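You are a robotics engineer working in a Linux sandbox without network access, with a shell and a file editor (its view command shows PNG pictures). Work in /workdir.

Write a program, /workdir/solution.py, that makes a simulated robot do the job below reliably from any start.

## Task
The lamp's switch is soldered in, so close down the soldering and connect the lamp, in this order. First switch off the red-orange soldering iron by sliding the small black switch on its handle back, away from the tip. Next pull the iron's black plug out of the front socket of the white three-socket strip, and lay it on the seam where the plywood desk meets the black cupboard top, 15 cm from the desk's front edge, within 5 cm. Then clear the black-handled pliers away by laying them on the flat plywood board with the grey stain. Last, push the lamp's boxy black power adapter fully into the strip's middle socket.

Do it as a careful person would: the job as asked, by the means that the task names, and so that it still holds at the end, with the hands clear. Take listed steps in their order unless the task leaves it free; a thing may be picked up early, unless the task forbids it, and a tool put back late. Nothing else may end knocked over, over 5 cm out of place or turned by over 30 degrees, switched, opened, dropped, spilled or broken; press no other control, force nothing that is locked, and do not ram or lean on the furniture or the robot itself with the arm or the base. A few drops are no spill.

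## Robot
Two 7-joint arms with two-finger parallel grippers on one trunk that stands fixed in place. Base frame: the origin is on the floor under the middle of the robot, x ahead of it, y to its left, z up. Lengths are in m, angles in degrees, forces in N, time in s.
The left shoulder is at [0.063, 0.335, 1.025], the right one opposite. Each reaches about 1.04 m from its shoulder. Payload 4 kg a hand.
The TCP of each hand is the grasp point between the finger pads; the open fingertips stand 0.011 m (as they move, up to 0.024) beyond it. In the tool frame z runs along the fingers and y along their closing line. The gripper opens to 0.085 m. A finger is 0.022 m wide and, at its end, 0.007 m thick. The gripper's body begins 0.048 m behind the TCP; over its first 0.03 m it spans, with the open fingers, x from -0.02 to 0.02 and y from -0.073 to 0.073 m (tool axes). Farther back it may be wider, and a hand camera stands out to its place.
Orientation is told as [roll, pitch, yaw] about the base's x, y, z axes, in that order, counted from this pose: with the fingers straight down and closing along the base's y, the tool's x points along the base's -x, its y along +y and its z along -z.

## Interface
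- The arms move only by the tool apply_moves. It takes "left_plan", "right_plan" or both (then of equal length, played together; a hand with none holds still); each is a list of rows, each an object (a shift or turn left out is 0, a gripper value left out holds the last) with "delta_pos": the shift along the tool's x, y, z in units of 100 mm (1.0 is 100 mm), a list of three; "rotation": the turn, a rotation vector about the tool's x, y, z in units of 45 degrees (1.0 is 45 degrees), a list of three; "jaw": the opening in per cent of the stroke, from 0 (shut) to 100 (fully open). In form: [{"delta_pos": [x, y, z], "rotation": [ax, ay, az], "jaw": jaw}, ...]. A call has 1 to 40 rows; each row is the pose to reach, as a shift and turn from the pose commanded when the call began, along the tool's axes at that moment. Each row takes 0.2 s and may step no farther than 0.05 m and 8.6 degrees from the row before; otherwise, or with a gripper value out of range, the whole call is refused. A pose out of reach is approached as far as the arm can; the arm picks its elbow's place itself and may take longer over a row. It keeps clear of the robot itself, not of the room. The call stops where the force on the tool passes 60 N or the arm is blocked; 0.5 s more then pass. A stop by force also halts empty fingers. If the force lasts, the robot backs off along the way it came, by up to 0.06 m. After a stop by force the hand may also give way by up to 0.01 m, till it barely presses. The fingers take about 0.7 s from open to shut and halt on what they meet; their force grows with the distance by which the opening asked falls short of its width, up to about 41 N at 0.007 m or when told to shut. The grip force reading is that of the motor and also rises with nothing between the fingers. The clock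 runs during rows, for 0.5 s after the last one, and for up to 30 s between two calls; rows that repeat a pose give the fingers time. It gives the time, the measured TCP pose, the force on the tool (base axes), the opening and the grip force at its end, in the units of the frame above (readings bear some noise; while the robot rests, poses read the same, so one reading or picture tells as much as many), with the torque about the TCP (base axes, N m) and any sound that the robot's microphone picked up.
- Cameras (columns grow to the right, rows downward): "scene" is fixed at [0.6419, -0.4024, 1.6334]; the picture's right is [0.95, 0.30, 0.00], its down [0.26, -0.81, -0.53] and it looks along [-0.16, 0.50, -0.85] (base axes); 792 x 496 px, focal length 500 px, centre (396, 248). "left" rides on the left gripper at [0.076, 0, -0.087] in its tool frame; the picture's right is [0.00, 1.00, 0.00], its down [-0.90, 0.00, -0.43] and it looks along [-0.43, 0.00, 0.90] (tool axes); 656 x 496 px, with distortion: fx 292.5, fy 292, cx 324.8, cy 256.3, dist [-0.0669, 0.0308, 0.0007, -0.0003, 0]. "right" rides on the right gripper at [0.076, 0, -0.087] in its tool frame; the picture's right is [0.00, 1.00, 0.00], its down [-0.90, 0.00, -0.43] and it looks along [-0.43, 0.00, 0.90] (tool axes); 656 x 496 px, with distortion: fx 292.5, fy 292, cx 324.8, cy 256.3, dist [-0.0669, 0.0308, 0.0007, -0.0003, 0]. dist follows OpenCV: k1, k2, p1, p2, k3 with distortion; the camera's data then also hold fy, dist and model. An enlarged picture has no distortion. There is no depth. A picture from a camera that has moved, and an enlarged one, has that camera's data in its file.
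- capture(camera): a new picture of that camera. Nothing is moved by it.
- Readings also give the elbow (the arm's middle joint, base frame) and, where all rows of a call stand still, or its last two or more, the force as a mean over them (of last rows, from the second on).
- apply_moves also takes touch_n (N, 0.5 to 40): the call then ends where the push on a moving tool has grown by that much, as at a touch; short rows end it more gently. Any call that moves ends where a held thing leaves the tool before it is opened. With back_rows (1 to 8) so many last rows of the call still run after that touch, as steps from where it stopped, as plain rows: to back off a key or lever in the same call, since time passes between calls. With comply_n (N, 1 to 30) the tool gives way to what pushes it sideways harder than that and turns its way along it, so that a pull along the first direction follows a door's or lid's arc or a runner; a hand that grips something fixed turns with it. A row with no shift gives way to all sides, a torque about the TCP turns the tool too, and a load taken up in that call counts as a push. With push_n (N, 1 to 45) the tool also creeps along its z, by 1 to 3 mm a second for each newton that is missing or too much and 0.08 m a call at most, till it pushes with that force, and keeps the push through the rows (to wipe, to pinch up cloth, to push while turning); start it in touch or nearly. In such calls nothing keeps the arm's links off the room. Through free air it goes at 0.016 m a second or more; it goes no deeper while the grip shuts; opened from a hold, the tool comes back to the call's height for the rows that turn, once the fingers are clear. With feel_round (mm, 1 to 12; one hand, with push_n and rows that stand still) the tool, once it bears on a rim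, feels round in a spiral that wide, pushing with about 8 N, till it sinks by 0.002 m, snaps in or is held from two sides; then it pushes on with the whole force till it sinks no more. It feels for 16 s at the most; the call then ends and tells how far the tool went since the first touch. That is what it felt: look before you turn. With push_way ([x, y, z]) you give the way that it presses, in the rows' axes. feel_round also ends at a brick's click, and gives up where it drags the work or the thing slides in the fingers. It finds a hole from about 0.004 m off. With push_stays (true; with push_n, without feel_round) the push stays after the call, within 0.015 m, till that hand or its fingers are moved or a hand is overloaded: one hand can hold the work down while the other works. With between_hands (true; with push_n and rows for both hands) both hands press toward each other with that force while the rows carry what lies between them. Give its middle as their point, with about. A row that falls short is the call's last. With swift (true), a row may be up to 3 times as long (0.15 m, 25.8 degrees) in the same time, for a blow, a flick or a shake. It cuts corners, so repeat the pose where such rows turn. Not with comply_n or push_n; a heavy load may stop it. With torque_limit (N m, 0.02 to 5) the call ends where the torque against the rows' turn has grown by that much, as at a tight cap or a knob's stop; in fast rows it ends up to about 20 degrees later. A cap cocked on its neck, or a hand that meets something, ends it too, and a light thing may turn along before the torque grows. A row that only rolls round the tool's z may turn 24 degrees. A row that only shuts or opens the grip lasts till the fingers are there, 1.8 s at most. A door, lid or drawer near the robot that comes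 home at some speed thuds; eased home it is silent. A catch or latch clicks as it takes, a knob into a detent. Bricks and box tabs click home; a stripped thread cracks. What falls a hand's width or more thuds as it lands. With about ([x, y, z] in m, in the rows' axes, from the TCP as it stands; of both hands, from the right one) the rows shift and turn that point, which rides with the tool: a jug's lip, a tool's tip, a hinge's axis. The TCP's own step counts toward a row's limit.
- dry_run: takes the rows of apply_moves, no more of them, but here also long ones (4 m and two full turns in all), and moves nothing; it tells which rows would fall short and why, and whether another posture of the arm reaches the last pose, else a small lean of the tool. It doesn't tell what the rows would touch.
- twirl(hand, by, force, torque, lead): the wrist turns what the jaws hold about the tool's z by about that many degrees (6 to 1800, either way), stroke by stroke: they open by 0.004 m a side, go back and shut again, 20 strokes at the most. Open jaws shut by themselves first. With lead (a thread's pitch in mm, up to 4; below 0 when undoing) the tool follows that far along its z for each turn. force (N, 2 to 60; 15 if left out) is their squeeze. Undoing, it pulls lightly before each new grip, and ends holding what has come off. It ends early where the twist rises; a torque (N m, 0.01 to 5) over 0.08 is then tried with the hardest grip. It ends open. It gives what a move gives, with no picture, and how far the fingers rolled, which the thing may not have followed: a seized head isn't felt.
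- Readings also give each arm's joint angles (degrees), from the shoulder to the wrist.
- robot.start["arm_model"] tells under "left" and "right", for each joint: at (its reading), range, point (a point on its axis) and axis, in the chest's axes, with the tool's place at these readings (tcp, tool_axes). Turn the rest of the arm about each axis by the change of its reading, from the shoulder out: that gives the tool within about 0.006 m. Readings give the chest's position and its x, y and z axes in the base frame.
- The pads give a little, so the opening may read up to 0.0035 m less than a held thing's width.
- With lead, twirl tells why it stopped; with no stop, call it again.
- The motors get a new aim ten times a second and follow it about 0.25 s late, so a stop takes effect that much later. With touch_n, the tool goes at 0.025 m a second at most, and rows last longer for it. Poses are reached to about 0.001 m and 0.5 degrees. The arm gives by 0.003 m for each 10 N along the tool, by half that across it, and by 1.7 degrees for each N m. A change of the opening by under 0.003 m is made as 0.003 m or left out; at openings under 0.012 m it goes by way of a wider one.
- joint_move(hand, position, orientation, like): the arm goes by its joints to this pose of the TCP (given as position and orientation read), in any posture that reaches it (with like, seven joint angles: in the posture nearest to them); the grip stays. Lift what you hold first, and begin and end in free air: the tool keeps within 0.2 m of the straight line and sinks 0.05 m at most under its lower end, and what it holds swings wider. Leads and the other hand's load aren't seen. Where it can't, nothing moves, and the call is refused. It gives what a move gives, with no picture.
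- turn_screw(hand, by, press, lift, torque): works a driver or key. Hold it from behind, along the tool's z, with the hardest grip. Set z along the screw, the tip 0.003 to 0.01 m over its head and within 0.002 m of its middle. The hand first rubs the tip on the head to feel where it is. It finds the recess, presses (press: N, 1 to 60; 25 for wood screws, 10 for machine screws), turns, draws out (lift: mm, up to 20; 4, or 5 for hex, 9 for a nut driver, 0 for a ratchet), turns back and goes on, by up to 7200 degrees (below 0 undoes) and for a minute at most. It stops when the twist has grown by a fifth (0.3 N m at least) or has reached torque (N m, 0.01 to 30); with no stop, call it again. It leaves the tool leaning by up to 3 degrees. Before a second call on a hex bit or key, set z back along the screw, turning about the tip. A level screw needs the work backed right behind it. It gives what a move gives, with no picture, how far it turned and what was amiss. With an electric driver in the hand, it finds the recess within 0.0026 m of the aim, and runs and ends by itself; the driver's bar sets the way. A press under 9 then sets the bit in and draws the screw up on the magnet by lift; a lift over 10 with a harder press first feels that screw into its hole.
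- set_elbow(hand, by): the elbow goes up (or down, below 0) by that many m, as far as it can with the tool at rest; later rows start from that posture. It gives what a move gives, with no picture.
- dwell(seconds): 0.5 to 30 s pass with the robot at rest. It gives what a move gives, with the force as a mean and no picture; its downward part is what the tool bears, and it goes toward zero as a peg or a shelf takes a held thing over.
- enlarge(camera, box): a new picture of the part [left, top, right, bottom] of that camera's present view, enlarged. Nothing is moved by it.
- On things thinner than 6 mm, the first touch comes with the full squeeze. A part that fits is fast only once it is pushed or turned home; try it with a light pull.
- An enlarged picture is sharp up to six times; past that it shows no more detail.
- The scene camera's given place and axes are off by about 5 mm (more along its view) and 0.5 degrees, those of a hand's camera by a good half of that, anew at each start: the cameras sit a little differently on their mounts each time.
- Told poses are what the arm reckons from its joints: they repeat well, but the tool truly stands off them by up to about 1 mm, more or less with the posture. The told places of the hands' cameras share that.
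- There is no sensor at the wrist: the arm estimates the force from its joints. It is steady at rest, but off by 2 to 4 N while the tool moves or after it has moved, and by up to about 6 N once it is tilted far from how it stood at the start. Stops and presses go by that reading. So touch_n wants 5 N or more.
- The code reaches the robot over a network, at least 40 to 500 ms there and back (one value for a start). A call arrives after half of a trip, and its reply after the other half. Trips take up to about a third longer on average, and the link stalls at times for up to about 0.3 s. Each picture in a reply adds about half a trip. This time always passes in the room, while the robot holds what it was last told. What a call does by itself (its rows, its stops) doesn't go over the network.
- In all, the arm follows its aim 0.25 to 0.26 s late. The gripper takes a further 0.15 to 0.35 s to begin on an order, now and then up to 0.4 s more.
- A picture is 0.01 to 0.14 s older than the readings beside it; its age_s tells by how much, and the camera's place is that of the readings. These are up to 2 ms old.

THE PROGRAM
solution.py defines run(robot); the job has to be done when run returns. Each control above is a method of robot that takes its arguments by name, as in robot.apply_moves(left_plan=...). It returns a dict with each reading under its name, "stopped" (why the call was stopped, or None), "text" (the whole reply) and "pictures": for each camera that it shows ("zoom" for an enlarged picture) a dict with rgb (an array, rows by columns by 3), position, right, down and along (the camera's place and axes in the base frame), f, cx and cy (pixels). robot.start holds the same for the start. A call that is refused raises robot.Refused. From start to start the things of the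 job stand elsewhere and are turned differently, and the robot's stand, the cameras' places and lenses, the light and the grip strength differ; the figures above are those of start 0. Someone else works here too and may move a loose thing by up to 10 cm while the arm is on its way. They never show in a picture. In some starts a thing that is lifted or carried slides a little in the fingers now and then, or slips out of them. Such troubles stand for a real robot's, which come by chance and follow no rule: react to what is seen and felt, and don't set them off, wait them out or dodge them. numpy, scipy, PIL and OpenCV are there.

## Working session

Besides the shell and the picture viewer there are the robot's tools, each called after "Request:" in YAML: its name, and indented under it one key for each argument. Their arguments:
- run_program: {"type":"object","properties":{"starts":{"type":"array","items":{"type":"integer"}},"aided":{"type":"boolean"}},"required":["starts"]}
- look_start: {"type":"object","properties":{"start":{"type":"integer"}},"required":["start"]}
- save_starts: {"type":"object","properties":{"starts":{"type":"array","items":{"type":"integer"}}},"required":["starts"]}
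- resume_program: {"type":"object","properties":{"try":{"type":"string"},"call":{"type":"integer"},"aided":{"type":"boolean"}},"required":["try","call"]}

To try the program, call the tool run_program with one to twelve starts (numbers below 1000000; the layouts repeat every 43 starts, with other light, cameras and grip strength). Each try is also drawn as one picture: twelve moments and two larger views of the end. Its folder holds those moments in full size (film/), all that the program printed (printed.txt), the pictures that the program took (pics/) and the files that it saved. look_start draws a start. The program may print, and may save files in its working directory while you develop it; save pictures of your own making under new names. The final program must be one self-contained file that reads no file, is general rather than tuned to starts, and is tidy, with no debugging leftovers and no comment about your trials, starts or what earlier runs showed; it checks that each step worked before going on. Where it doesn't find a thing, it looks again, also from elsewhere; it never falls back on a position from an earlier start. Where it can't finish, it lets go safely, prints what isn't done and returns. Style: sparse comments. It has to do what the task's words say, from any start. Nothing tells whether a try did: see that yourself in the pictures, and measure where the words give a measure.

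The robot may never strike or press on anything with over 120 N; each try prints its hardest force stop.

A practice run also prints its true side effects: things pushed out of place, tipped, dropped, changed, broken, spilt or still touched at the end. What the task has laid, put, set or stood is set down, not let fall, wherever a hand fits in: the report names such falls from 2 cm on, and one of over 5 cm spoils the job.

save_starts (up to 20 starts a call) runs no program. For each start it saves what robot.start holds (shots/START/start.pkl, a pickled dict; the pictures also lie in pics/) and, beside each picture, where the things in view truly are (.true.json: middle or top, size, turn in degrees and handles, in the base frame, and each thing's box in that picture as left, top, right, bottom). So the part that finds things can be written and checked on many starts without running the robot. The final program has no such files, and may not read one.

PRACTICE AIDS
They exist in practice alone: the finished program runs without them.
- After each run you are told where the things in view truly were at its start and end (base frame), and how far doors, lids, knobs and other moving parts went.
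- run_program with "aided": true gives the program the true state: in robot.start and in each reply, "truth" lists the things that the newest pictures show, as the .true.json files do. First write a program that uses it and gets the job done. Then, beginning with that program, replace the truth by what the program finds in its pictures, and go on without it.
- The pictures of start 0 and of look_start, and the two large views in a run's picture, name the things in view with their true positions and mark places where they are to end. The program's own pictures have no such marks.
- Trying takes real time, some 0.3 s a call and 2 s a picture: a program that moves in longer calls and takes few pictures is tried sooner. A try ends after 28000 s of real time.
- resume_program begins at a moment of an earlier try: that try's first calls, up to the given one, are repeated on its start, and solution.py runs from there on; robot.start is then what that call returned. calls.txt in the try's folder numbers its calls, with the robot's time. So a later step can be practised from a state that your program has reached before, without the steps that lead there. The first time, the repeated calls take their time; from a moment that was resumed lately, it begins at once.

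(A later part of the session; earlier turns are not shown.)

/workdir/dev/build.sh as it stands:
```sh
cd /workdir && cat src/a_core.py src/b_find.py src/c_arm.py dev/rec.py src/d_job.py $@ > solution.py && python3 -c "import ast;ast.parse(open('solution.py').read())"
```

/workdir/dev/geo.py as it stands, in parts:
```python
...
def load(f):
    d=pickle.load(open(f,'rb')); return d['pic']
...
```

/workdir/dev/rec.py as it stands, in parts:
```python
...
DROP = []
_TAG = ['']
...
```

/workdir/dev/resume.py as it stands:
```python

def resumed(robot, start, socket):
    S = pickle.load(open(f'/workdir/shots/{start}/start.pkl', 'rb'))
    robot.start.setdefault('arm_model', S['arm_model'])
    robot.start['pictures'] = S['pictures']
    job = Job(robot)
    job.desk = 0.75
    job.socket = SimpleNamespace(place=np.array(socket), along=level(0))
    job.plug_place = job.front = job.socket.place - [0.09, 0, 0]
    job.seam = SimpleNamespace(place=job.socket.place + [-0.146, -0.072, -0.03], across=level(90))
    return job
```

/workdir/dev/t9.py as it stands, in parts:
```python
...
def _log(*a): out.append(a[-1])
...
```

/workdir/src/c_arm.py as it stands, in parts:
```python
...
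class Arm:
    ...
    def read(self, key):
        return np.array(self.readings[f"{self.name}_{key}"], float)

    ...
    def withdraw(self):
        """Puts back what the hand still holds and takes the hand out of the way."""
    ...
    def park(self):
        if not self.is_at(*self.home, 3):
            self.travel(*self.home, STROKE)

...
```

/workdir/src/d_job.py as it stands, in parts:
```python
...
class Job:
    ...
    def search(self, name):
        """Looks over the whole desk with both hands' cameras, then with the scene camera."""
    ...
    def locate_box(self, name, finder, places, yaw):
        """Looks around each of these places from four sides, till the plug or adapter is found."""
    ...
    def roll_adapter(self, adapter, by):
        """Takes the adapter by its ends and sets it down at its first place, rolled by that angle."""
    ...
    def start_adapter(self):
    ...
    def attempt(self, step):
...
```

```bash
cd /workdir && cut -c1-200 runs/029_start114/log.txt; grep -E 'enlarge|capture' runs/028_start114/calls.txt | awk '{printf "%d:%s ", NR-1, $1}'
```

```text
== drop (0.3333333333333333, 0.0)
    set_elbow left [0.5, 0.3014, 1.0998] [0.2, 11.8, -180.0] F [0.5, 3.0, 0.0] w 0.0853 j [63, 22, 85, 90, -26, 78, 23] el [0.14, 0.19, 1.41] 
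    apply_moves left [0.4541, 0.3259, 0.9736] [0.0, 8.3, 179.8] F [0.5, 0.4, 0.4] w 0.0853 j [59, 24, 80, 111, -30, 60, 33] el [0.16, 0.19, 1.41] 
    PIC v000_plug_in_leftz [('on plug', [0.592, 0.287, 0.771], 177.0, 2), (' pliers', [0.574, -0.199, 0.756], -90.0, 0), (' offcut', [0.73, 0.12, 0.759], -90.0, 0), ('adapter', [0.516, 0.325, 0.77], -
NOTE pins (0.6944291591644287, -0.011613018810749054, -51.00900545330519)
    apply_moves left [0.5334, 0.3003, 0.875] [-1.8, -29.0, 133.6] F [-1.0, -1.7, 0.3] w 0.0824 j [39, 57, 54, 73, -19, 86, 57] el [0.34, 0.11, 1.25] 
    apply_moves left [0.5334, 0.3004, 0.8749] [-1.7, -29.0, 133.7] F [-1.8, -1.5, 0.3] w 0.0824 j [39, 57, 54, 73, -19, 86, 57] el [0.34, 0.11, 1.25] 
    apply_moves left [0.5334, 0.3004, 0.8749] [-1.7, -29.0, 133.6] F [-1.8, -1.6, 0.3] w 0.0824 j [39, 57, 54, 73, -19, 86, 57] el [0.34, 0.11, 1.25] 
MISSED the left hand didn't get to its place
    apply_moves left [0.5395, 0.2925, 0.9032] [-1.8, -29.0, 133.7] F [-0.4, 0.6, -2.1] w 0.0824 j [39, 56, 54, 69, -18, 90, 56] el [0.34, 0.12, 1.26] 
    apply_moves left [0.5337, 0.2948, 1.0034] [-1.8, -29.0, 133.7] F [0.0, -1.1, -1.2] w 0.0824 j [37, 48, 53, 61, -12, 102, 56] el [0.32, 0.15, 1.3] 
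    apply_moves left [0.5007, 0.2995, 1.0992] [0.0, 11.9, 179.9] F [0.0, 2.6, -1.9] w 0.0853 j [60, 17, 74, 90, -19, 74, 16] el [0.13, 0.22, 1.43] 
0:6 1:8 2:11 3:13 4:17 5:19 6:21 7:24 8:26 9:30 10:37 11:52 12:60 13:63 14:67 15:70 16:90 17:92 18:95 19:121 20:123 21:126 22:130 23:133 24:135 25:151 26:157 27:159 28:173 29:187 30:190 31:193 32:196 33:219 
```

Request:
resume_program:
  try: "028_start114"
  call: 154
  aided: true

```text
start 114: the program ran to its end; ended at 1128 s after 309 calls; force stops 0; side effects: none; picture: runs/030_start114/film.png
truly, at the start (base frame, m): soldering iron switch middle [0.468, 0.046, 0.784], slid to 0.007 (shut 0.0, open 0.007); soldering iron plug middle [0.655, 0.36, 0.783], turned -180.0 degrees; flat-nose pliers middle [0.574, -0.199, 0.756], turned -90.0 degrees; plywood offcut middle [0.73, 0.12, 0.759], turned -90.0 degrees; lamp power adapter middle [0.516, 0.325, 0.77], turned -58.0 degrees; socket middle [0.745, 0.36, 0.776], turned 180.0 degrees; wired switch rocker middle [0.442, -0.129, 0.765], turned to -8.0 degrees (shut -8.0, open 8.0); switch wire middle [0.485, -0.094, 0.755]; lamp return wire middle [0.483, -0.089, 0.754]; threaded heat-shrink sleeve middle [0.509, -0.089, 0.757], turned -147.0 degrees; wired rocker switch middle [0.448, -0.122, 0.759], turned -36.0 degrees; twisted wire joint middle [0.433, -0.088, 0.751], turned 134.0 degrees; lamp lead fork middle [0.527, -0.071, 0.756], turned -131.0 degrees; threaded heat-shrink sleeve middle [0.505, -0.085, 0.753], turned -164.0 degrees; soldering iron middle [0.47, 0.061, 0.766], turned -96.0 degrees; solder spool middle [0.574, 0.007, 0.763], turned -20.0 degrees
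truly, at the end (base frame, m): soldering iron switch middle [0.468, 0.053, 0.784], slid to -0.0 (shut 0.0, open 0.007); soldering iron plug middle [0.586, 0.282, 0.771], turned 176.0 degrees; flat-nose pliers middle [0.705, 0.121, 0.774], turned -9.0 degrees; plywood offcut middle [0.73, 0.12, 0.759], turned -90.0 degrees; lamp power adapter middle [0.745, 0.36, 0.786], turned 0.0 degrees; socket middle [0.745, 0.36, 0.776], turned 180.0 degrees; wooden stick middle [0.51, -0.39, 0.752], turned -76.0 degrees; spare switch rocker middle [0.597, -0.404, 0.762], turned to -8.0 degrees (shut -8.0, open 8.0); spare rocker switch middle [0.606, -0.4, 0.76], turned -65.0 degrees; soldering iron cord middle [0.562, 0.453, 0.756]; wired switch rocker middle [0.437, -0.126, 0.762], turned to -8.0 degrees (shut -8.0, open 8.0); wired rocker switch middle [0.444, -0.12, 0.757], turned -41.0 degrees; supply lead middle [0.519, 0.136, 0.738]; switch wire middle [0.484, -0.093, 0.755]; threaded heat-shrink sleeve middle [0.508, -0.09, 0.756], turned -149.0 degrees; soldering iron middle [0.469, 0.06, 0.766], turned -95.0 degrees
truly, parts that move: soldering iron switch slides from 0 (shut) to 7 (open) mm: 7 at the start, -0 to 7 on the way, -0 at the end; wired switch rocker turns from -8 (shut) to 8 (open) degrees: -8 at the start, -8 to -8 on the way, -8 at the end; heat gun switch slides from 0 (shut) to 9 (open) mm: 0 at the start, 0 to 0 on the way, 0 at the end; pliers handle turns from 0 (shut) to 44 (open) degrees: 41 at the start, 39.3 to 41 on the way, 39.3 at the end; pine drawer slides from 0 (shut) to 360 (open) mm: 0 at the start, 0 to 0 on the way, 0 at the end; spare switch rocker turns from -8 (shut) to 8 (open) degrees: -8 at the start, -8 to -8 on the way, -8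 at the end
```

```bash
cd /workdir && cat > dev/sm3.py <<'E'
import sys,re,ast
L=open(sys.argv[1]+'/log.txt').read().split('\n'); what=sys.argv[2]; tr=None
for i,l in enumerate(L):
    m=re.match(r'\s+PIC (\S+) (.*)',l)
    if m: tr=(m[1][:4],[t[1:] for t in ast.literal_eval(m[2]) if t[0]==what])
    elif l.startswith('NOTE box'): print(i,tr,l[8:].replace('.0,',',').replace('.0]',']'))
    elif l.startswith('NOTE pins'): pass
    elif not l.startswith('  '): print(i,l[:100])
    elif 'limit' in l or 'blocked' in l or 'left the tool' in l or 'short' in l or 'thud' in l: print(i,'STOP',l.split('] ')[-1][:100])
E
python3 dev/sm3.py runs/030_start114 adapter
```

```text
0 == drop (0.3333333333333333, 0.0)
13 MISSED test drop
27 ('v004', [([0.554, 0.351, 0.773], -3.0, 87)])  0.712 [0.5565, 0.344, 0.7764] [-65, 94, 5] rank 0 [(0.55, [0.557, 0.346, 0.775], [-64, -90, 7])]
50 ('v008', [([0.517, 0.324, 0.77], -55.0, 90)])  0.796 [0.5223, 0.318, 0.7734] [-48, 92, 3] rank 0 [(0.56, [0.523, 0.318, 0.774], [-48, -88, 2])]
51 == drop (0.3333333333333333, 0.3)
66 MISSED test drop
79 ('v013', [([0.618, 0.343, 0.8], 134.0, 90)])  0.846 [0.6231, 0.3367, 0.8027] [-44, 89, -1] rank 0 [(0.67, [0.623, 0.337, 0.803], [-45, -92, -0])]
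102 ('v017', [([0.515, 0.325, 0.77], -57.0, 90)])  0.819 [0.5196, 0.3184, 0.7737] [-50, 92, -1] rank 0 [(0.57, [0.52, 0.319, 0.774], [-50, -87, -1])]
103 == drop (0.5, 0.0)
119 MISSED test drop
132 ('v022', [([0.646, 0.348, 0.8], 124.0, 90)])  0.817 [0.6535, 0.3447, 0.8029] [-23, 89, -2] rank 0 [(0.61, [0.653, 0.345, 0.803], [-24, -90, -3])]
154 ('v026', [([0.514, 0.325, 0.77], -56.0, 90)])  0.815 [0.519, 0.3184, 0.7736] [-50, 93, 1] rank 0 [(0.57, [0.519, 0.319, 0.773], [-50, -88, 1])]
155 == drop (0.5, 0.5)
171 MISSED test drop
184 ('v031', [([0.685, 0.353, 0.8], 10.0, 90)])  0.802 [0.6924, 0.3499, 0.8029] [-22, 89, -2] rank 0 [(0.64, [0.691, 0.35, 0.804], [-22, -85, -4])]
207 ('v035', [([0.515, 0.325, 0.77], -56.0, 90)])  0.805 [0.52, 0.3183, 0.7739] [-50, 92, 1] rank 0 [(0.56, [0.52, 0.318, 0.774], [-50, -88, 0])]
208 == drop (1, 0.0)
226 MISSED test drop
240 ('v040', [([0.721, 0.338, 0.8], 88.0, 90)])  0.81 [0.7283, 0.3363, 0.8026] [-12, 90, -0] rank 0 [(0.68, [0.723, 0.337, 0.805], [-12, 117, -6])]
263 ('v044', [([0.515, 0.325, 0.77], -57.0, 90)])  0.81 [0.5205, 0.3189, 0.7738] [-50, 92, 1] rank 0 [(0.56, [0.521, 0.319, 0.774], [-51, -88, 3])]
277 ('v049', [([0.515, 0.325, 0.77], -57.0, 90)])  0.817 [0.5204, 0.3188, 0.7738] [-51, 92, 1] rank 0 [(0.56, [0.52, 0.319, 0.774], [-51, -88, 1])]
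294 NOTE held [-0.8  0.   2.4]
298 touch depth 0.006447981605830044
300 feel depth 0.014347981605830062
315 ('v056', [([0.744, 0.36, 0.792], 0.0, 2)])  0.662 [0.5851, 0.2818, 0.7816] [-5, 0, 9] rank 0 [(0.42, [0.584, 0.28, 0.77], [-4, 60, 0])]
333 gap -0.0008719262004598383 31.0 True
341 
```

```bash
cd /workdir && cat > dev/ex12.py <<'E'

def run(robot):
    job = resumed(robot, 0, SOCKET); _TAG[0] = 'plug_in'
    job.left.mount = pickle.load(open(MOUNT, 'rb'))['mount']
    job.plug_place = job.seam.place
    job.seen['adapter'] = SimpleNamespace(place=job.socket.place + [-0.229, -0.035, -0.01])
    for drop in DROPS:
        _log('== drop', drop)
        if isinstance(drop, list):
            for by in drop:
                a = job.locate_box("adapter", find_tumbled_adapter, [job.adapter_rest.place], -25)
                job.roll_adapter(a, by)
            _log('== set')
        else:
            DROP[:] = [drop]
            try: job.start_adapter()
            except Missed as e: _log('MISSED', e); job.left.withdraw()
        job.attempt(job.recover_adapter)
    job.attempt(job.plug_in)
    job.left.park()
E
cat > dev/cfg.py <<'E'

SOCKET=[0.745,0.36,0.78]; MOUNT='/workdir/runs/028_start114/v026_plug_in_leftz.pkl'
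DROPS=[(1/3,0.12),(1,0.6),(1,0.95),[62],[-62],[62,62]]
E
sh dev/build.sh dev/resume.py dev/cfg.py dev/ex12.py
```

```text
(no output)
```

Request:
resume_program:
  try: "028_start114"
  call: 154
  aided: true

```text
start 114: the program crashed; ended at 1685 s after 455 calls; force stops 0; side effects: none; picture: runs/031_start114/film.png
truly, at the start (base frame, m): soldering iron switch middle [0.468, 0.046, 0.784], slid to 0.007 (shut 0.0, open 0.007); soldering iron plug middle [0.655, 0.36, 0.783], turned -180.0 degrees; flat-nose pliers middle [0.574, -0.199, 0.756], turned -90.0 degrees; plywood offcut middle [0.73, 0.12, 0.759], turned -90.0 degrees; lamp power adapter middle [0.516, 0.325, 0.77], turned -58.0 degrees; socket middle [0.745, 0.36, 0.776], turned 180.0 degrees; wired switch rocker middle [0.442, -0.129, 0.765], turned to -8.0 degrees (shut -8.0, open 8.0); switch wire middle [0.485, -0.094, 0.755]; lamp return wire middle [0.483, -0.089, 0.754]; threaded heat-shrink sleeve middle [0.509, -0.089, 0.757], turned -147.0 degrees; wired rocker switch middle [0.448, -0.122, 0.759], turned -36.0 degrees; twisted wire joint middle [0.433, -0.088, 0.751], turned 134.0 degrees; lamp lead fork middle [0.527, -0.071, 0.756], turned -131.0 degrees; threaded heat-shrink sleeve middle [0.505, -0.085, 0.753], turned -164.0 degrees; soldering iron middle [0.47, 0.061, 0.766], turned -96.0 degrees; solder spool middle [0.574, 0.007, 0.763], turned -20.0 degrees
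truly, at the end (base frame, m): soldering iron switch middle [0.468, 0.053, 0.784], slid to -0.0 (shut 0.0, open 0.007); soldering iron plug middle [0.585, 0.284, 0.771], turned 171.0 degrees; flat-nose pliers middle [0.705, 0.121, 0.774], turned -9.0 degrees; plywood offcut middle [0.73, 0.12, 0.759], turned -90.0 degrees; lamp power adapter middle [0.504, 0.333, 0.77], turned -95.0 degrees; socket middle [0.745, 0.36, 0.776], turned 180.0 degrees; wooden stick middle [0.51, -0.39, 0.752], turned -76.0 degrees; spare switch rocker middle [0.597, -0.404, 0.762], turned to -8.0 degrees (shut -8.0, open 8.0); spare rocker switch middle [0.606, -0.4, 0.76], turned -65.0 degrees; soldering iron cord middle [0.563, 0.453, 0.756]; wired switch rocker middle [0.434, -0.122, 0.759], turned to -8.0 degrees (shut -8.0, open 8.0); wired rocker switch middle [0.442, -0.116, 0.755], turned -46.0 degrees; threaded heat-shrink sleeve middle [0.508, -0.088, 0.759], turned -148.0 degrees; soldering iron middle [0.469, 0.06, 0.766], turned -95.0 degrees; switch wire middle [0.483, -0.091, 0.756]; lamp return wire middle [0.482, -0.087, 0.755]
truly, parts that move: soldering iron switch slides from 0 (shut) to 7 (open) mm: 7 at the start, -0 to 7 on the way, -0 at the end; wired switch rocker turns from -8 (shut) to 8 (open) degrees: -8 at the start, -8 to -8 on the way, -8 at the end; spare switch rocker turns from -8 (shut) to 8 (open) degrees: -8 at the start, -8 to -8 on the way, -8 at the end; pliers handle turns from 0 (shut) to 44 (open) degrees: 39.3 at the start, 39.3 to 39.3 on the way, 39.3 at the end; pine drawer slides from 0 (shut) to 360 (open) mm: 0 at the start, 0 to 0 on the way, 0 at the end; heat gun switch slides from 0 (shut) to 9 (open) mm: 0 at the start, 0 to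 0 on the way, 0 at the end
Traceback (most recent call last):
  File "solution.py", line 1191, in run
    job.attempt(job.plug_in)
    ~~~~~~~~~~~^^^^^^^^^^^^^
  File "solution.py", line 1139, in attempt
    raise Failed(reason)
<run_path>.Failed: the left hand didn't get to its place
```

```bash
cd /workdir && python3 dev/sm3.py runs/031_start114 adapter
```

```text
0 == drop (0.3333333333333333, 0.12)
13 MISSED test drop
26 ('v004', [([0.555, 0.359, 0.773], 3.0, 88)])  0.541 [0.5869, 0.2912, 0.7694] [-19, -172, -45] rank 1 [(0.53, [0.639, 0.383, 0.773], [-85, 30, -7])]
35 ('v008', [([0.555, 0.359, 0.773], 3.0, 88)])  0.549 [0.6376, 0.3834, 0.7714] [-89, 37, -2] rank 0 [(0.55, [0.639, 0.384, 0.771], [-90, -28, 3])]
45 ('v012', [([0.555, 0.359, 0.773], 3.0, 88)])  0.752 [0.5582, 0.3507, 0.7784] [-63, 88, 9] rank 0 [(0.62, [0.558, 0.351, 0.778], [-66, -94, 10])]
69 ('v016', [([0.513, 0.325, 0.77], -56.0, 90)])  0.819 [0.5185, 0.3188, 0.774] [-49, 92, 1] rank 0 [(0.59, [0.516, 0.318, 0.776], [-63, 128, 28])]
70 == drop (1, 0.6)
88 MISSED test drop
103 ('v021', [([0.723, 0.345, 0.8], 90.0, 90)])  0.801 [0.7306, 0.3427, 0.803] [-15, 90, 1] rank 4 [(0.62, [0.729, 0.343, 0.805], [-16, -82, -1])]
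126 ('v025', [([0.514, 0.324, 0.77], -55.0, 90)])  0.81 [0.5187, 0.3174, 0.7739] [-49, 92, -0] rank 0 [(0.56, [0.519, 0.318, 0.773], [-49, -89, -1])]
127 == drop (1, 0.95)
144 MISSED test drop
146 STOP stops so far: 1 ~ stopped in row 4 (left hand): the arm was blocked (upper arm on something outside)
147 STOP hardest press of base, trunk or arm so far: 46 N ~ stops so far: 2 ~ stopped in row 2 (left hand): t
161 ('v030', [([0.735, 0.355, 0.8], 88.0, 90)])  0.787 [0.7423, 0.352, 0.8031] [-19, 89, -3] rank 0 [(0.65, [0.742, 0.352, 0.803], [-20, -91, -3])]
185 ('v034', [([0.514, 0.325, 0.77], -56.0, 90)])  0.812 [0.5191, 0.3191, 0.7737] [-49, 92, 3] rank 0 [(0.56, [0.519, 0.319, 0.774], [-49, -87, 2])]
186 == drop [62]
197 ('v038', [([0.514, 0.325, 0.77], -56.0, 90)])  0.788 [0.5187, 0.3192, 0.7738] [-49, 94, 2] rank 0 [(0.55, [0.519, 0.319, 0.774], [-49, -87, 3])]
209 == set
221 ('v042', [([0.525, 0.312, 0.774], 134.0, 180)])  0.802 [0.5246, 0.3122, 0.7685] [-46, 179, 1] rank 1 [(0.62, [0.525, 0.312, 0.768], [-45, -3, 1])]
245 ('v046', [([0.504, 0.335, 0.77], -95.0, 90)])  0.774 [0.5102, 0.3297, 0.7741] [-43, 91, -1] rank 0 [(0.54, [0.58, 0.281, 0.768], [-60, 130, 68])]
246 == drop [-62]
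256 ('v050', [([0.504, 0.335, 0.77], -95.0, 90)])  0.778 [0.5103, 0.3297, 0.7743] [-43, 92, -0] rank 0 [(0.53, [0.51, 0.33, 0.774], [-44, -90, -1])]
269 == set
281 ('v054', [([0.526, 0.301, 0.77], -38.0, 90)])  0.83 [0.531, 0.2949, 0.773] [-51, 91, -3] rank 0 [(0.61, [0.531, 0.295, 0.773], [-51, -89, -3])]
282 == drop [62, 62]
292 ('v058', [([0.526, 0.301, 0.77], -38.0, 90)])  0.817 [0.5313, 0.2946, 0.7725] [-50, 90, -3] rank 0 [(0.6, [0.531, 0.295, 0.773], [-50, -90, -3])]
316 ('v062', [([0.522, 0.316, 0.774], 136.0, 180)])  0.825 [0.5211, 0.3164, 0.7689] [-43, 179, 0] rank 1 [(0.63, [0.521, 0.317, 0.768], [-43, -2, -1])]
329 == set
340 ('v066', [])  0.781 [0.5019, 0.3369, 0.7686] [-41, 179, 1] rank 3 [(0.59, [0.502, 0.337, 0.768], [-40, -2, 1])]
364 ('v070', [([0.504, 0.333, 0.77], -95.0, 90)])  0.783 [0.5096, 0.3279, 0.7741] [-46, 93, 3] rank 0 [(0.53, [0.579, 0.28, 0.768], [-68, 143, 67])]
380 ('v075', [([0.504, 0.333, 0.77], -95.0, 90)])  0.778 [0.5094, 0.328, 0.7739] [-45, 94, 2] rank 0 [(0.53, [0.579, 0.28, 0.769], [-69, 145, 67])]
392 MISSED the left hand didn't get to its place
413 ('v081', [([0.504, 0.333, 0.77], -95.0, 90)])  0.785 [0.5094, 0.3278, 0.7739] [-46, 93, 2] rank 0 [(0.54, [0.509, 0.328, 0.774], [-46, -85, 2])]
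425 MISSED the left hand didn't get to its place
446 ('v087', [([0.504, 0.333, 0.77], -95.0, 90)])  0.775 [0.5096, 0.3278, 0.7743] [-46, 92, 2] rank 8 [(0.52, [0.507, 0.331, 0.776], [-46, -67, 3])]
458 MISSED the left hand didn't get to its place
479 ('v093', [([0.504, 0.333, 0.77], -95.0, 90)])  0.788 [0.509, 0.3278, 0.7741] [-46, 90, -1] rank 0 [(0.53, [0.509, 0.328, 0.775], [-46, -85, 2])]
491 MISSED the left hand didn't get to its place
499 
```

```bash
cd /workdir && sed -n '136,153p;383,394p' runs/031_start114/log.txt | cut -c1-260 | sed 's/apply_moves/am/; s/^ *//'
```

```text
am left [0.5237, 0.3041, 0.7905] [0.2, -31.9, 132.3] F [-1.8, -0.9, 1.0] w 0.0829 j [39, 66, 54, 74, -25, 80, 58] el [0.37, 0.09, 1.19] 
am left [0.5247, 0.3045, 0.791] [0.2, -31.8, 132.2] F [-1.3, -0.5, 0.2] w 0.0621 j [39, 66, 54, 74, -24, 80, 58] el [0.37, 0.09, 1.19] 
am left [0.5247, 0.3052, 0.8653] [0.2, -31.8, 132.3] F [0.1, -0.6, -1.7] w 0.0621 j [39, 60, 56, 72, -21, 87, 59] el [0.35, 0.1, 1.23] 
set_elbow left [0.5245, 0.305, 0.8652] [0.2, -31.8, 132.2] F [-1.8, 0.3, -0.3] w 0.0621 j [-11, 65, -60, 70, 55, 106, 1] el [0.43, 0.41, 1.21] 
am left [0.5904, 0.3232, 0.866] [-8.7, -2.4, 147.5] F [0.0, 1.6, -0.4] w 0.0621 j [-26, 55, -62, 85, 58, 74, -13] el [0.36, 0.48, 1.27] 
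am left [0.6576, 0.3411, 0.8659] [-9.7, 28.4, 160.5] F [1.4, 0.6, -0.4] w 0.0621 j [-36, 49, -57, 103, 82, 38, -48] el [0.31, 0.52, 1.31] 
am left [0.7235, 0.3591, 0.8649] [0.4, 58.1, -179.6] F [0.8, 1.9, 1.1] w 0.0623 j [-44, 71, -67, 114, 149, 54, -104] el [0.34, 0.61, 1.17] 
am left [0.7238, 0.3592, 0.8654] [0.3, 58.1, -179.7] F [1.8, 2.2, 0.9] w 0.0623 j [-44, 70, -67, 114, 149, 54, -104] el [0.34, 0.61, 1.17] 
am left [0.7239, 0.3595, 0.8654] [0.3, 58.1, -179.8] F [1.5, 2.6, 0.1] w 0.0847 j [-44, 70, -67, 114, 149, 54, -104] el [0.34, 0.61, 1.17] 
MISSED test drop
am left [0.7066, 0.3596, 0.8858] [0.3, 58.1, -179.7] F [3.7, 3.2, -1.0] w 0.0847 j [-46, 68, -69, 117, 147, 55, -104] el [0.32, 0.61, 1.19] 
am left [0.7081, 0.3582, 0.9837] [0.6, 58.0, -179.6] F [2.6, 3.9, 0.6] w 0.0847 j [-49, 54, -75, 113, 129, 46, -96] el [0.27, 0.59, 1.28] stops so far: 1 ~ stopped in row 4 (left hand): the arm was blocked (upper arm on something outside); the com
am left [0.7168, 0.3438, 0.9827] [1.9, 57.4, -179.3] F [2.1, 3.7, 1.9] w 0.0847 j [-46, 54, -74, 111, 127, 45, -95] el [0.28, 0.58, 1.28] hardest press of base, trunk or arm so far: 46 N ~ stops so far: 2 ~ stopped in row 2 (left hand): the arm wa
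joint_move left [0.5001, 0.2995, 1.1007] [0.0, 11.9, 179.9] F [-0.5, 3.2, -0.7] w 0.0847 j [48, 11, 54, 89, -11, 72, 7] el [0.12, 0.27, 1.44] hardest press of base, trunk or arm so far: 46 N ~ stops so far: 2
am left [0.5001, 0.3006, 1.0993] [0.0, 11.8, 179.9] F [0.7, 1.8, -0.5] w 0.0847 j [48, 11, 54, 89, -11, 72, 7] el [0.12, 0.27, 1.44] hardest press of base, trunk or arm so far: 46 N ~ stops so far: 2
am left [0.5002, 0.3006, 1.0994] [0.0, 11.8, 179.9] F [0.7, 1.9, -0.4] w 0.0847 j [48, 11, 54, 89, -11, 72, 7] el [0.12, 0.27, 1.44] hardest press of base, trunk or arm so far: 46 N ~ stops so far: 2
set_elbow left [0.5, 0.3004, 1.0993] [0.0, 11.9, 179.8] F [-0.2, 1.6, -1.5] w 0.0847 j [64, 23, 87, 90, -28, 78, 24] el [0.15, 0.18, 1.41] hardest press of base, trunk or arm so far: 46 N ~ stops so far: 2
am left [0.8139, 0.2972, 0.9239] [12.1, 8.2, -88.2] F [0.8, 1.9, 0.9] w 0.0847 j [17, 71, 78, 23, -65, 90, -84] el [0.44, 0.22, 1.16] hardest press of base, trunk or arm so far: 46 N ~ stops so far: 2
am left [0.4524, 0.3174, 0.9704] [-1.5, 9.9, -172.8] F [1.6, 0.7, -1.7] w 0.0829 j [34, 11, 35, 112, 175, -49, 175] el [0.13, 0.29, 1.44] hardest press of base, trunk or arm so far: 46 N ~ stops so far: 2
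am left [0.4523, 0.3174, 0.97] [-1.5, 9.9, -172.7] F [1.8, 0.8, -1.9] w 0.0829 j [34, 11, 35, 112, 175, -49, 175] el [0.13, 0.29, 1.44] hardest press of base, trunk or arm so far: 46 N ~ stops so far: 2
am left [0.4523, 0.3174, 0.9701] [-1.5, 9.9, -172.7] F [1.6, 0.8, -2.0] w 0.0829 j [34, 11, 35, 112, 175, -49, 175] el [0.13, 0.29, 1.44] hardest press of base, trunk or arm so far: 46 N ~ stops so far: 2
PIC v076_plug_in_leftz [('on plug', [0.585, 0.284, 0.771], 171.0, 4), (' pliers', [0.705, 0.121, 0.774], -9.0, 0), (' offcut', [0.73, 0.12, 0.759], -90.0, 0), ('adapter', [0.504, 0.333, 0.77], -95.0, 90), ('ng iron', [0.469, 0.06, 0.766], -95.0, 1)]
NOTE pins (0.6920368075370789, -0.06427356600761414, -43.60282485896243)
set_elbow left [0.4523, 0.3174, 0.9701] [-1.5, 9.9, -172.7] F [1.8, 0.9, -1.7] w 0.0829 j [34, 11, 35, 112, 175, -49, 175] el [0.13, 0.29, 1.44] hardest press of base, trunk or arm so far: 46 N ~ stops so far: 2
am left [0.4938, 0.3122, 0.9706] [1.9, 4.0, -14.0] F [-3.2, 1.0, -1.7] w 0.0829 j [48, 41, 78, 93, 144, -81, 48] el [0.25, 0.13, 1.34] hardest press of base, trunk or arm so far: 46 N ~ stops so far: 2
am left [0.5371, 0.309, 0.8617] [-2.7, -31.9, 145.4] F [-2.1, -0.2, -0.2] w 0.0829 j [41, 77, 88, 66, 133, -106, -114] el [0.38, 0.07, 1.11] hardest press of base, trunk or arm so far: 46 N ~ stops so far: 2
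am left [0.5369, 0.3092, 0.8614] [-2.6, -31.9, 145.3] F [-2.0, 0.0, -0.2] w 0.0829 j [41, 77, 88, 66, 133, -106, -114] el [0.38, 0.07, 1.11] hardest press of base, trunk or arm so far: 46 N ~ stops so far: 2
am left [0.537, 0.3092, 0.8614] [-2.6, -31.9, 145.3] F [-2.0, -0.2, -0.2] w 0.0829 j [41, 77, 88, 66, 133, -106, -114] el [0.38, 0.07, 1.11] hardest press of base, trunk or arm so far: 46 N ~ stops so far: 2
MISSED the left hand didn't get to its place
am right [0.4946, -0.3009, 1.1273] [-0.3, 12.0, -180.0] F [1.4, -1.2, -1.3] w 0.0847 j [-6, 8, -11, 84, 2, 76, -6] el [0.12, -0.34, 1.44] hardest press of base, trunk or arm so far: 46 N ~ stops so far: 2
```

```bash
cd /workdir && cat > dev/lg.py <<'E'
import sys,re
L=open(sys.argv[1]+'/log.txt').read().split('\n')
for r in sys.argv[2:]:
    a,b=map(int,r.split('-'))
    for i in range(a,b+1):
        l=L[i].strip()
        if l.startswith('PIC'): print(i,l[:9]); continue
        l=re.sub(r'(hardest press of base.*?~ |stops so far: \d+ ?~? ?)','',l).replace('apply_moves','am').replace('0.','.').replace(', ',' ')
        print(i,l[:210])
E
python3 dev/lg.py runs/031_start114 368-384 | sed 's/F \[[^]]*\] //'; python3 - <<'E'
import glob,re,ast
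for d in sorted(glob.glob('/workdir/runs/028_*')+glob.glob('/workdir/runs/025_*')):
    J=[(ast.literal_eval(m[2]),ast.literal_eval(m[3])) for m in re.finditer(r'(left) .* j (\[.*?\]) el (\[.*?\])',open(d+'/log.txt').read())]
    print(d[-3:],'j6min',min(j[5] for j,e in J),'j5',min(j[4] for j,e in J),max(j[4] for j,e in J),'ely',min(e[1] for j,e in J[3:]),max(e[1] for j,e in J[3:]),end=' | ')
E
```

```text
368 PIC v071_
369 set_elbow left [.6782 .3654 .9362] [.2 7.0 -178.8] w .0829 j [24 53 64 67 130 -79 -148] el [.37 .2 1.27] 
370 am left [.6525 .3119 .9431] [-.2 4.8 45.0] w .0829 j [11 47 26 57 158 -84 -34] el [.37 .28 1.31] 
371 am left [.6216 .2637 .9281] [.1 8.0 -89.9] w .0829 j [32 46 43 70 158 -74 97] el [.32 .18 1.32] 
372 PIC v072_
373 am left [.5119 .2631 .928] [.2 8.0 -89.9] w .0829 j [43 33 46 95 163 -62 96] el [.23 .18 1.38] 
374 PIC v073_
375 am left [.4019 .2633 .9281] [.2 8.0 -89.8] w .0829 j [57 20 50 114 171 -54 87] el [.15 .21 1.42] 
376 PIC v074_
377 set_elbow left [.4022 .2634 .9278] [.2 8.0 -89.8] w .0829 j [70 29 74 114 156 -59 105] el [.14 .13 1.39] 
378 am left [.5128 .2085 .8882] [.1 33.2 -89.7] w .0829 j [66 59 69 85 158 -73 88] el [.21 .0 1.24] 
379 PIC v075_
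380 NOTE box .778 [.5094 .328 .7739] [-45.0 94.0 2.0] rank 0 [(.53 [.579 .28 .769] [-69.0 145.0 67.0])]
381 set_elbow left [.5124 .2083 .8881] [.2 33.1 -89.7] w .0829 j [60 51 50 85 174 -69 74] el [.23 .05 1.29] 
382 am left [.4524 .3174 .9704] [-1.5 9.9 -172.8] w .0829 j [34 11 35 112 175 -49 175] el [.13 .29 1.44] 
383 am left [.4523 .3174 .97] [-1.5 9.9 -172.7] w .0829 j [34 11 35 112 175 -49 175] el [.13 .29 1.44] 
384 am left [.4523 .3174 .9701] [-1.5 9.9 -172.7] w .0829 j [34 11 35 112 175 -49 175] el [.13 .29 1.44] 
100 j6min 27 j5 -157 -6 ely 0.01 0.23 | 101 j6min 19 j5 -162 -2 ely 0.02 0.26 | 102 j6min 20 j5 -157 -2 ely 0.06 0.29 | 103 j6min -81 j5 -159 -4 ely 0.03 0.44 | 104 j6min 12 j5 -159 0 ely 0.05 0.27 | 105 j6min -88 j5 -157 -9 ely 0.04 0.42 | 106 j6min 27 j5 -157 -10 ely 0.0 0.25 | 107 j6min 20 j5 -161 -2 ely 0.02 0.25 | 108 j6min 21 j5 -156 -2 ely 0.06 0.28 | 109 j6min 23 j5 -156 -8 ely 0.04 0.23 | 110 j6min 13 j5 -157 1 ely 0.06 0.28 | 111 j6min 31 j5 -154 -10 ely 0.04 0.26 | 112 j6min 22 j5 -160 -3 ely 0.01 0.27 | 113 j6min -75 j5 -160 -2 ely 0.03 0.44 | 114 j6min 12 j5 -154 -2 ely 0.08 0.32 | 115 j6min -80 j5 -159 -4 ely 0.04 0.43 | 116 j6min 22 j5 -151 4 ely -0.02 0.32 | 117 j6min 13 j5 -159 -1 ely 0.03 0.3 | 118 j6min 12 j5 -154 -1 ely 0.08 0.32 | 119 j6min 17 j5 -158 -4 ely 0.05 0.29 | 120 j6min 12 j5 -163 -1 ely 0.03 0.29 | 121 j6min 13 j5 -154 -3 ely 0.08 0.31 | 122 j6min -81 j5 -156 -3 ely 0.05 0.44 | 123 j6min 12 j5 -160 -2 ely 0.04 0.3 | 
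```

```bash
cd /workdir && python3 - <<'E'
import glob,re,ast
for d in ('028_start113','028_start122','031_start114'):
    L=open(f'/workdir/runs/{d}/log.txt').read().split('\n'); prev=1; 
    for i,l in enumerate(L):
        m=re.search(r'left .* j (\[.*?\]) el (\[.*?\])',l)
        if m:
            s=ast.literal_eval(m[1])[5]>0
            if s!=prev: print(d,i,'flip' if not s else 'unflip',end='; ')
            prev=s
    print()
E
grep -n '^==' runs/028_start113/log.txt | tr '\n' ' '
```

```text
028_start113 180 flip; 028_start113 183 unflip; 
028_start122 188 flip; 028_start122 191 unflip; 
031_start114 199 flip; 
1:== survey 16:== measure_socket 30:== switch_off 65:== unplug 121:== clear_pliers 147:== plug_in 
```

```bash
cd /workdir && python3 dev/lg.py runs/028_start113 158-186 | sed 's/F \[[^]]*\] //'; python3 dev/lg.py runs/031_start114 195-201 | sed 's/F \[[^]]*\] //'
```

```text
158 set_elbow left [.4755 .2562 .8679] [.5 -32.1 13.3] w .0624 j [52 62 67 81 -28 88 63] el [.3 .04 1.22]
159 am left [.5405 .2738 .8675] [-9.0 -2.6 146.8] w .0624 j [52 52 72 97 -46 64 63] el [.27 .07 1.28]
160 am left [.5404 .274 .8673] [-9.0 -2.6 146.8] w .0624 j [52 52 72 97 -46 64 63] el [.27 .07 1.28]
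161 am left [.606 .2918 .8664] [-1.0 27.7 159.9] w .0624 j [46 43 62 115 -83 36 85] el [.27 .13 1.33]
162 am left [.6061 .2916 .8662] [-1.0 27.7 159.9] w .0624 j [46 43 62 115 -83 36 85] el [.27 .13 1.33]
163 set_elbow left [.6059 .2909 .8665] [-1.0 27.7 159.9] w .0624 j [52 54 78 115 -90 52 86] el [.28 .06 1.27]
164 am left [.6713 .3091 .8665] [.1 57.3 -179.8] w .0624 j [48 67 72 127 -146 62 106] el [.33 .05 1.18]
165 am left [.6714 .3088 .8667] [.1 57.3 -179.8] w .0624 j [48 67 72 127 -146 62 106] el [.33 .05 1.19]
166 am left [.671 .3093 .8511] [.3 57.9 -179.6] w .0624 j [48 70 71 127 -150 64 107] el [.33 .04 1.16]
167 am left [.6711 .3091 .8515] [.4 57.9 -179.6] w .0624 j [48 70 71 127 -150 64 107] el [.33 .04 1.16]
168 PIC v028_
169 NOTE held [-1.2 -.   1.2]
170 am left [.6723 .3085 .8325] [.3 57.9 -179.6] w .0624 j [47 73 69 127 -153 65 107] el [.34 .04 1.14]
171 am left [.6723 .3085 .8329] [.4 57.9 -179.5] w .0624 j [47 73 69 127 -153 65 107] el [.34 .04 1.14]
172 am left [.6731 .3086 .816] [.4 58.3 -179.5] w .0624 j [47 76 68 126 -156 66 107] el [.35 .04 1.12]
173 touch depth .01004824573504104
174 am left [.6721 .3084 .8102] [.0 59.7 179.8] w .0624 j [47 78 67 127 -160 68 108] el [.35 .04 1.11] stopped in row 3 (left hand): it sank and bears again or is held from two sides; the commanded
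175 feel depth .015848245735040956
176 am left [.672 .3084 .8102] [.0 59.7 179.7] w .0832 j [47 78 67 127 -160 68 108] el [.35 .04 1.11]
177 am left [.6507 .3085 .8279] [.0 59.7 179.8] w .0832 j [48 75 69 131 -158 70 109] el [.34 .03 1.13]
178 am left [.6512 .3089 .8976] [.1 59.6 179.7] w .0832 j [50 65 76 132 -145 65 107] el [.31 .04 1.2]
179 set_elbow left [.6511 .3086 .8974] [.0 59.7 179.7] w .0832 j [39 47 51 131 -158 53 136] el [.31 .14 1.31]
180 am left [.6334 .3082 .9446] [.0 7.8 -18.0] w .0832 j [-17 40 -36 76 -153 -64 159] el [.31 .42 1.35]
181 PIC v029_
182 am left [.6336 .3083 .9998] [-.1 7.9 -179.9] w .0832 j [-22 40 -48 70 -147 -75 156] el [.31 .44 1.35]
183 joint_move left [.5004 .2999 1.0998] [-.1 12.0 179.8] w .0832 j [49 12 55 89 -11 72 7] el [.12 .27 1.44]
184 am left [.4995 .2997 1.1006] [-.1 12.0 -179.7] w .0832 j [49 11 55 89 -11 72 7] el [.12 .27 1.44]
185 am left [.5421 .1737 .9295] [-.2 8.0 -89.9] w .0832 j [56 47 66 82 -35 77 -80] el [.24 .07 1.3]
186 PIC v030_
195 am left [.5185 .2008 .8879] [.0 33.2 -89.5] w .0832 j [66 60 70 83 -23 75 -92] el [.22 -.0 1.23] 
196 PIC v038_
197 NOTE box .788 [.5187 .3192 .7738] [-49.0 94.0 2.0] rank 0 [(.55 [.519 .319 .774] [-49.0 -87.0 3.0])]
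198 set_elbow left [.5183 .2009 .8883] [.1 33.0 -89.5] w .0832 j [59 51 49 83 -5 71 -107] el [.24 .05 1.29] 
199 am left [.4866 .352 .8364] [-2.4 36.0 129.7] w .0832 j [7 40 48 128 95 -64 -28] el [.33 .3 1.34] 
200 am left [.511 .3266 .7877] [-2.4 36.0 129.7] w .0832 j [9 48 43 127 84 -63 -24] el [.37 .29 1.3] 
201 am left [.5115 .3269 .788] [-2.4 36.0 129.8] w .0623 j [9 48 43 126 84 -63 -24] el [.37 .29 1.3] 
```

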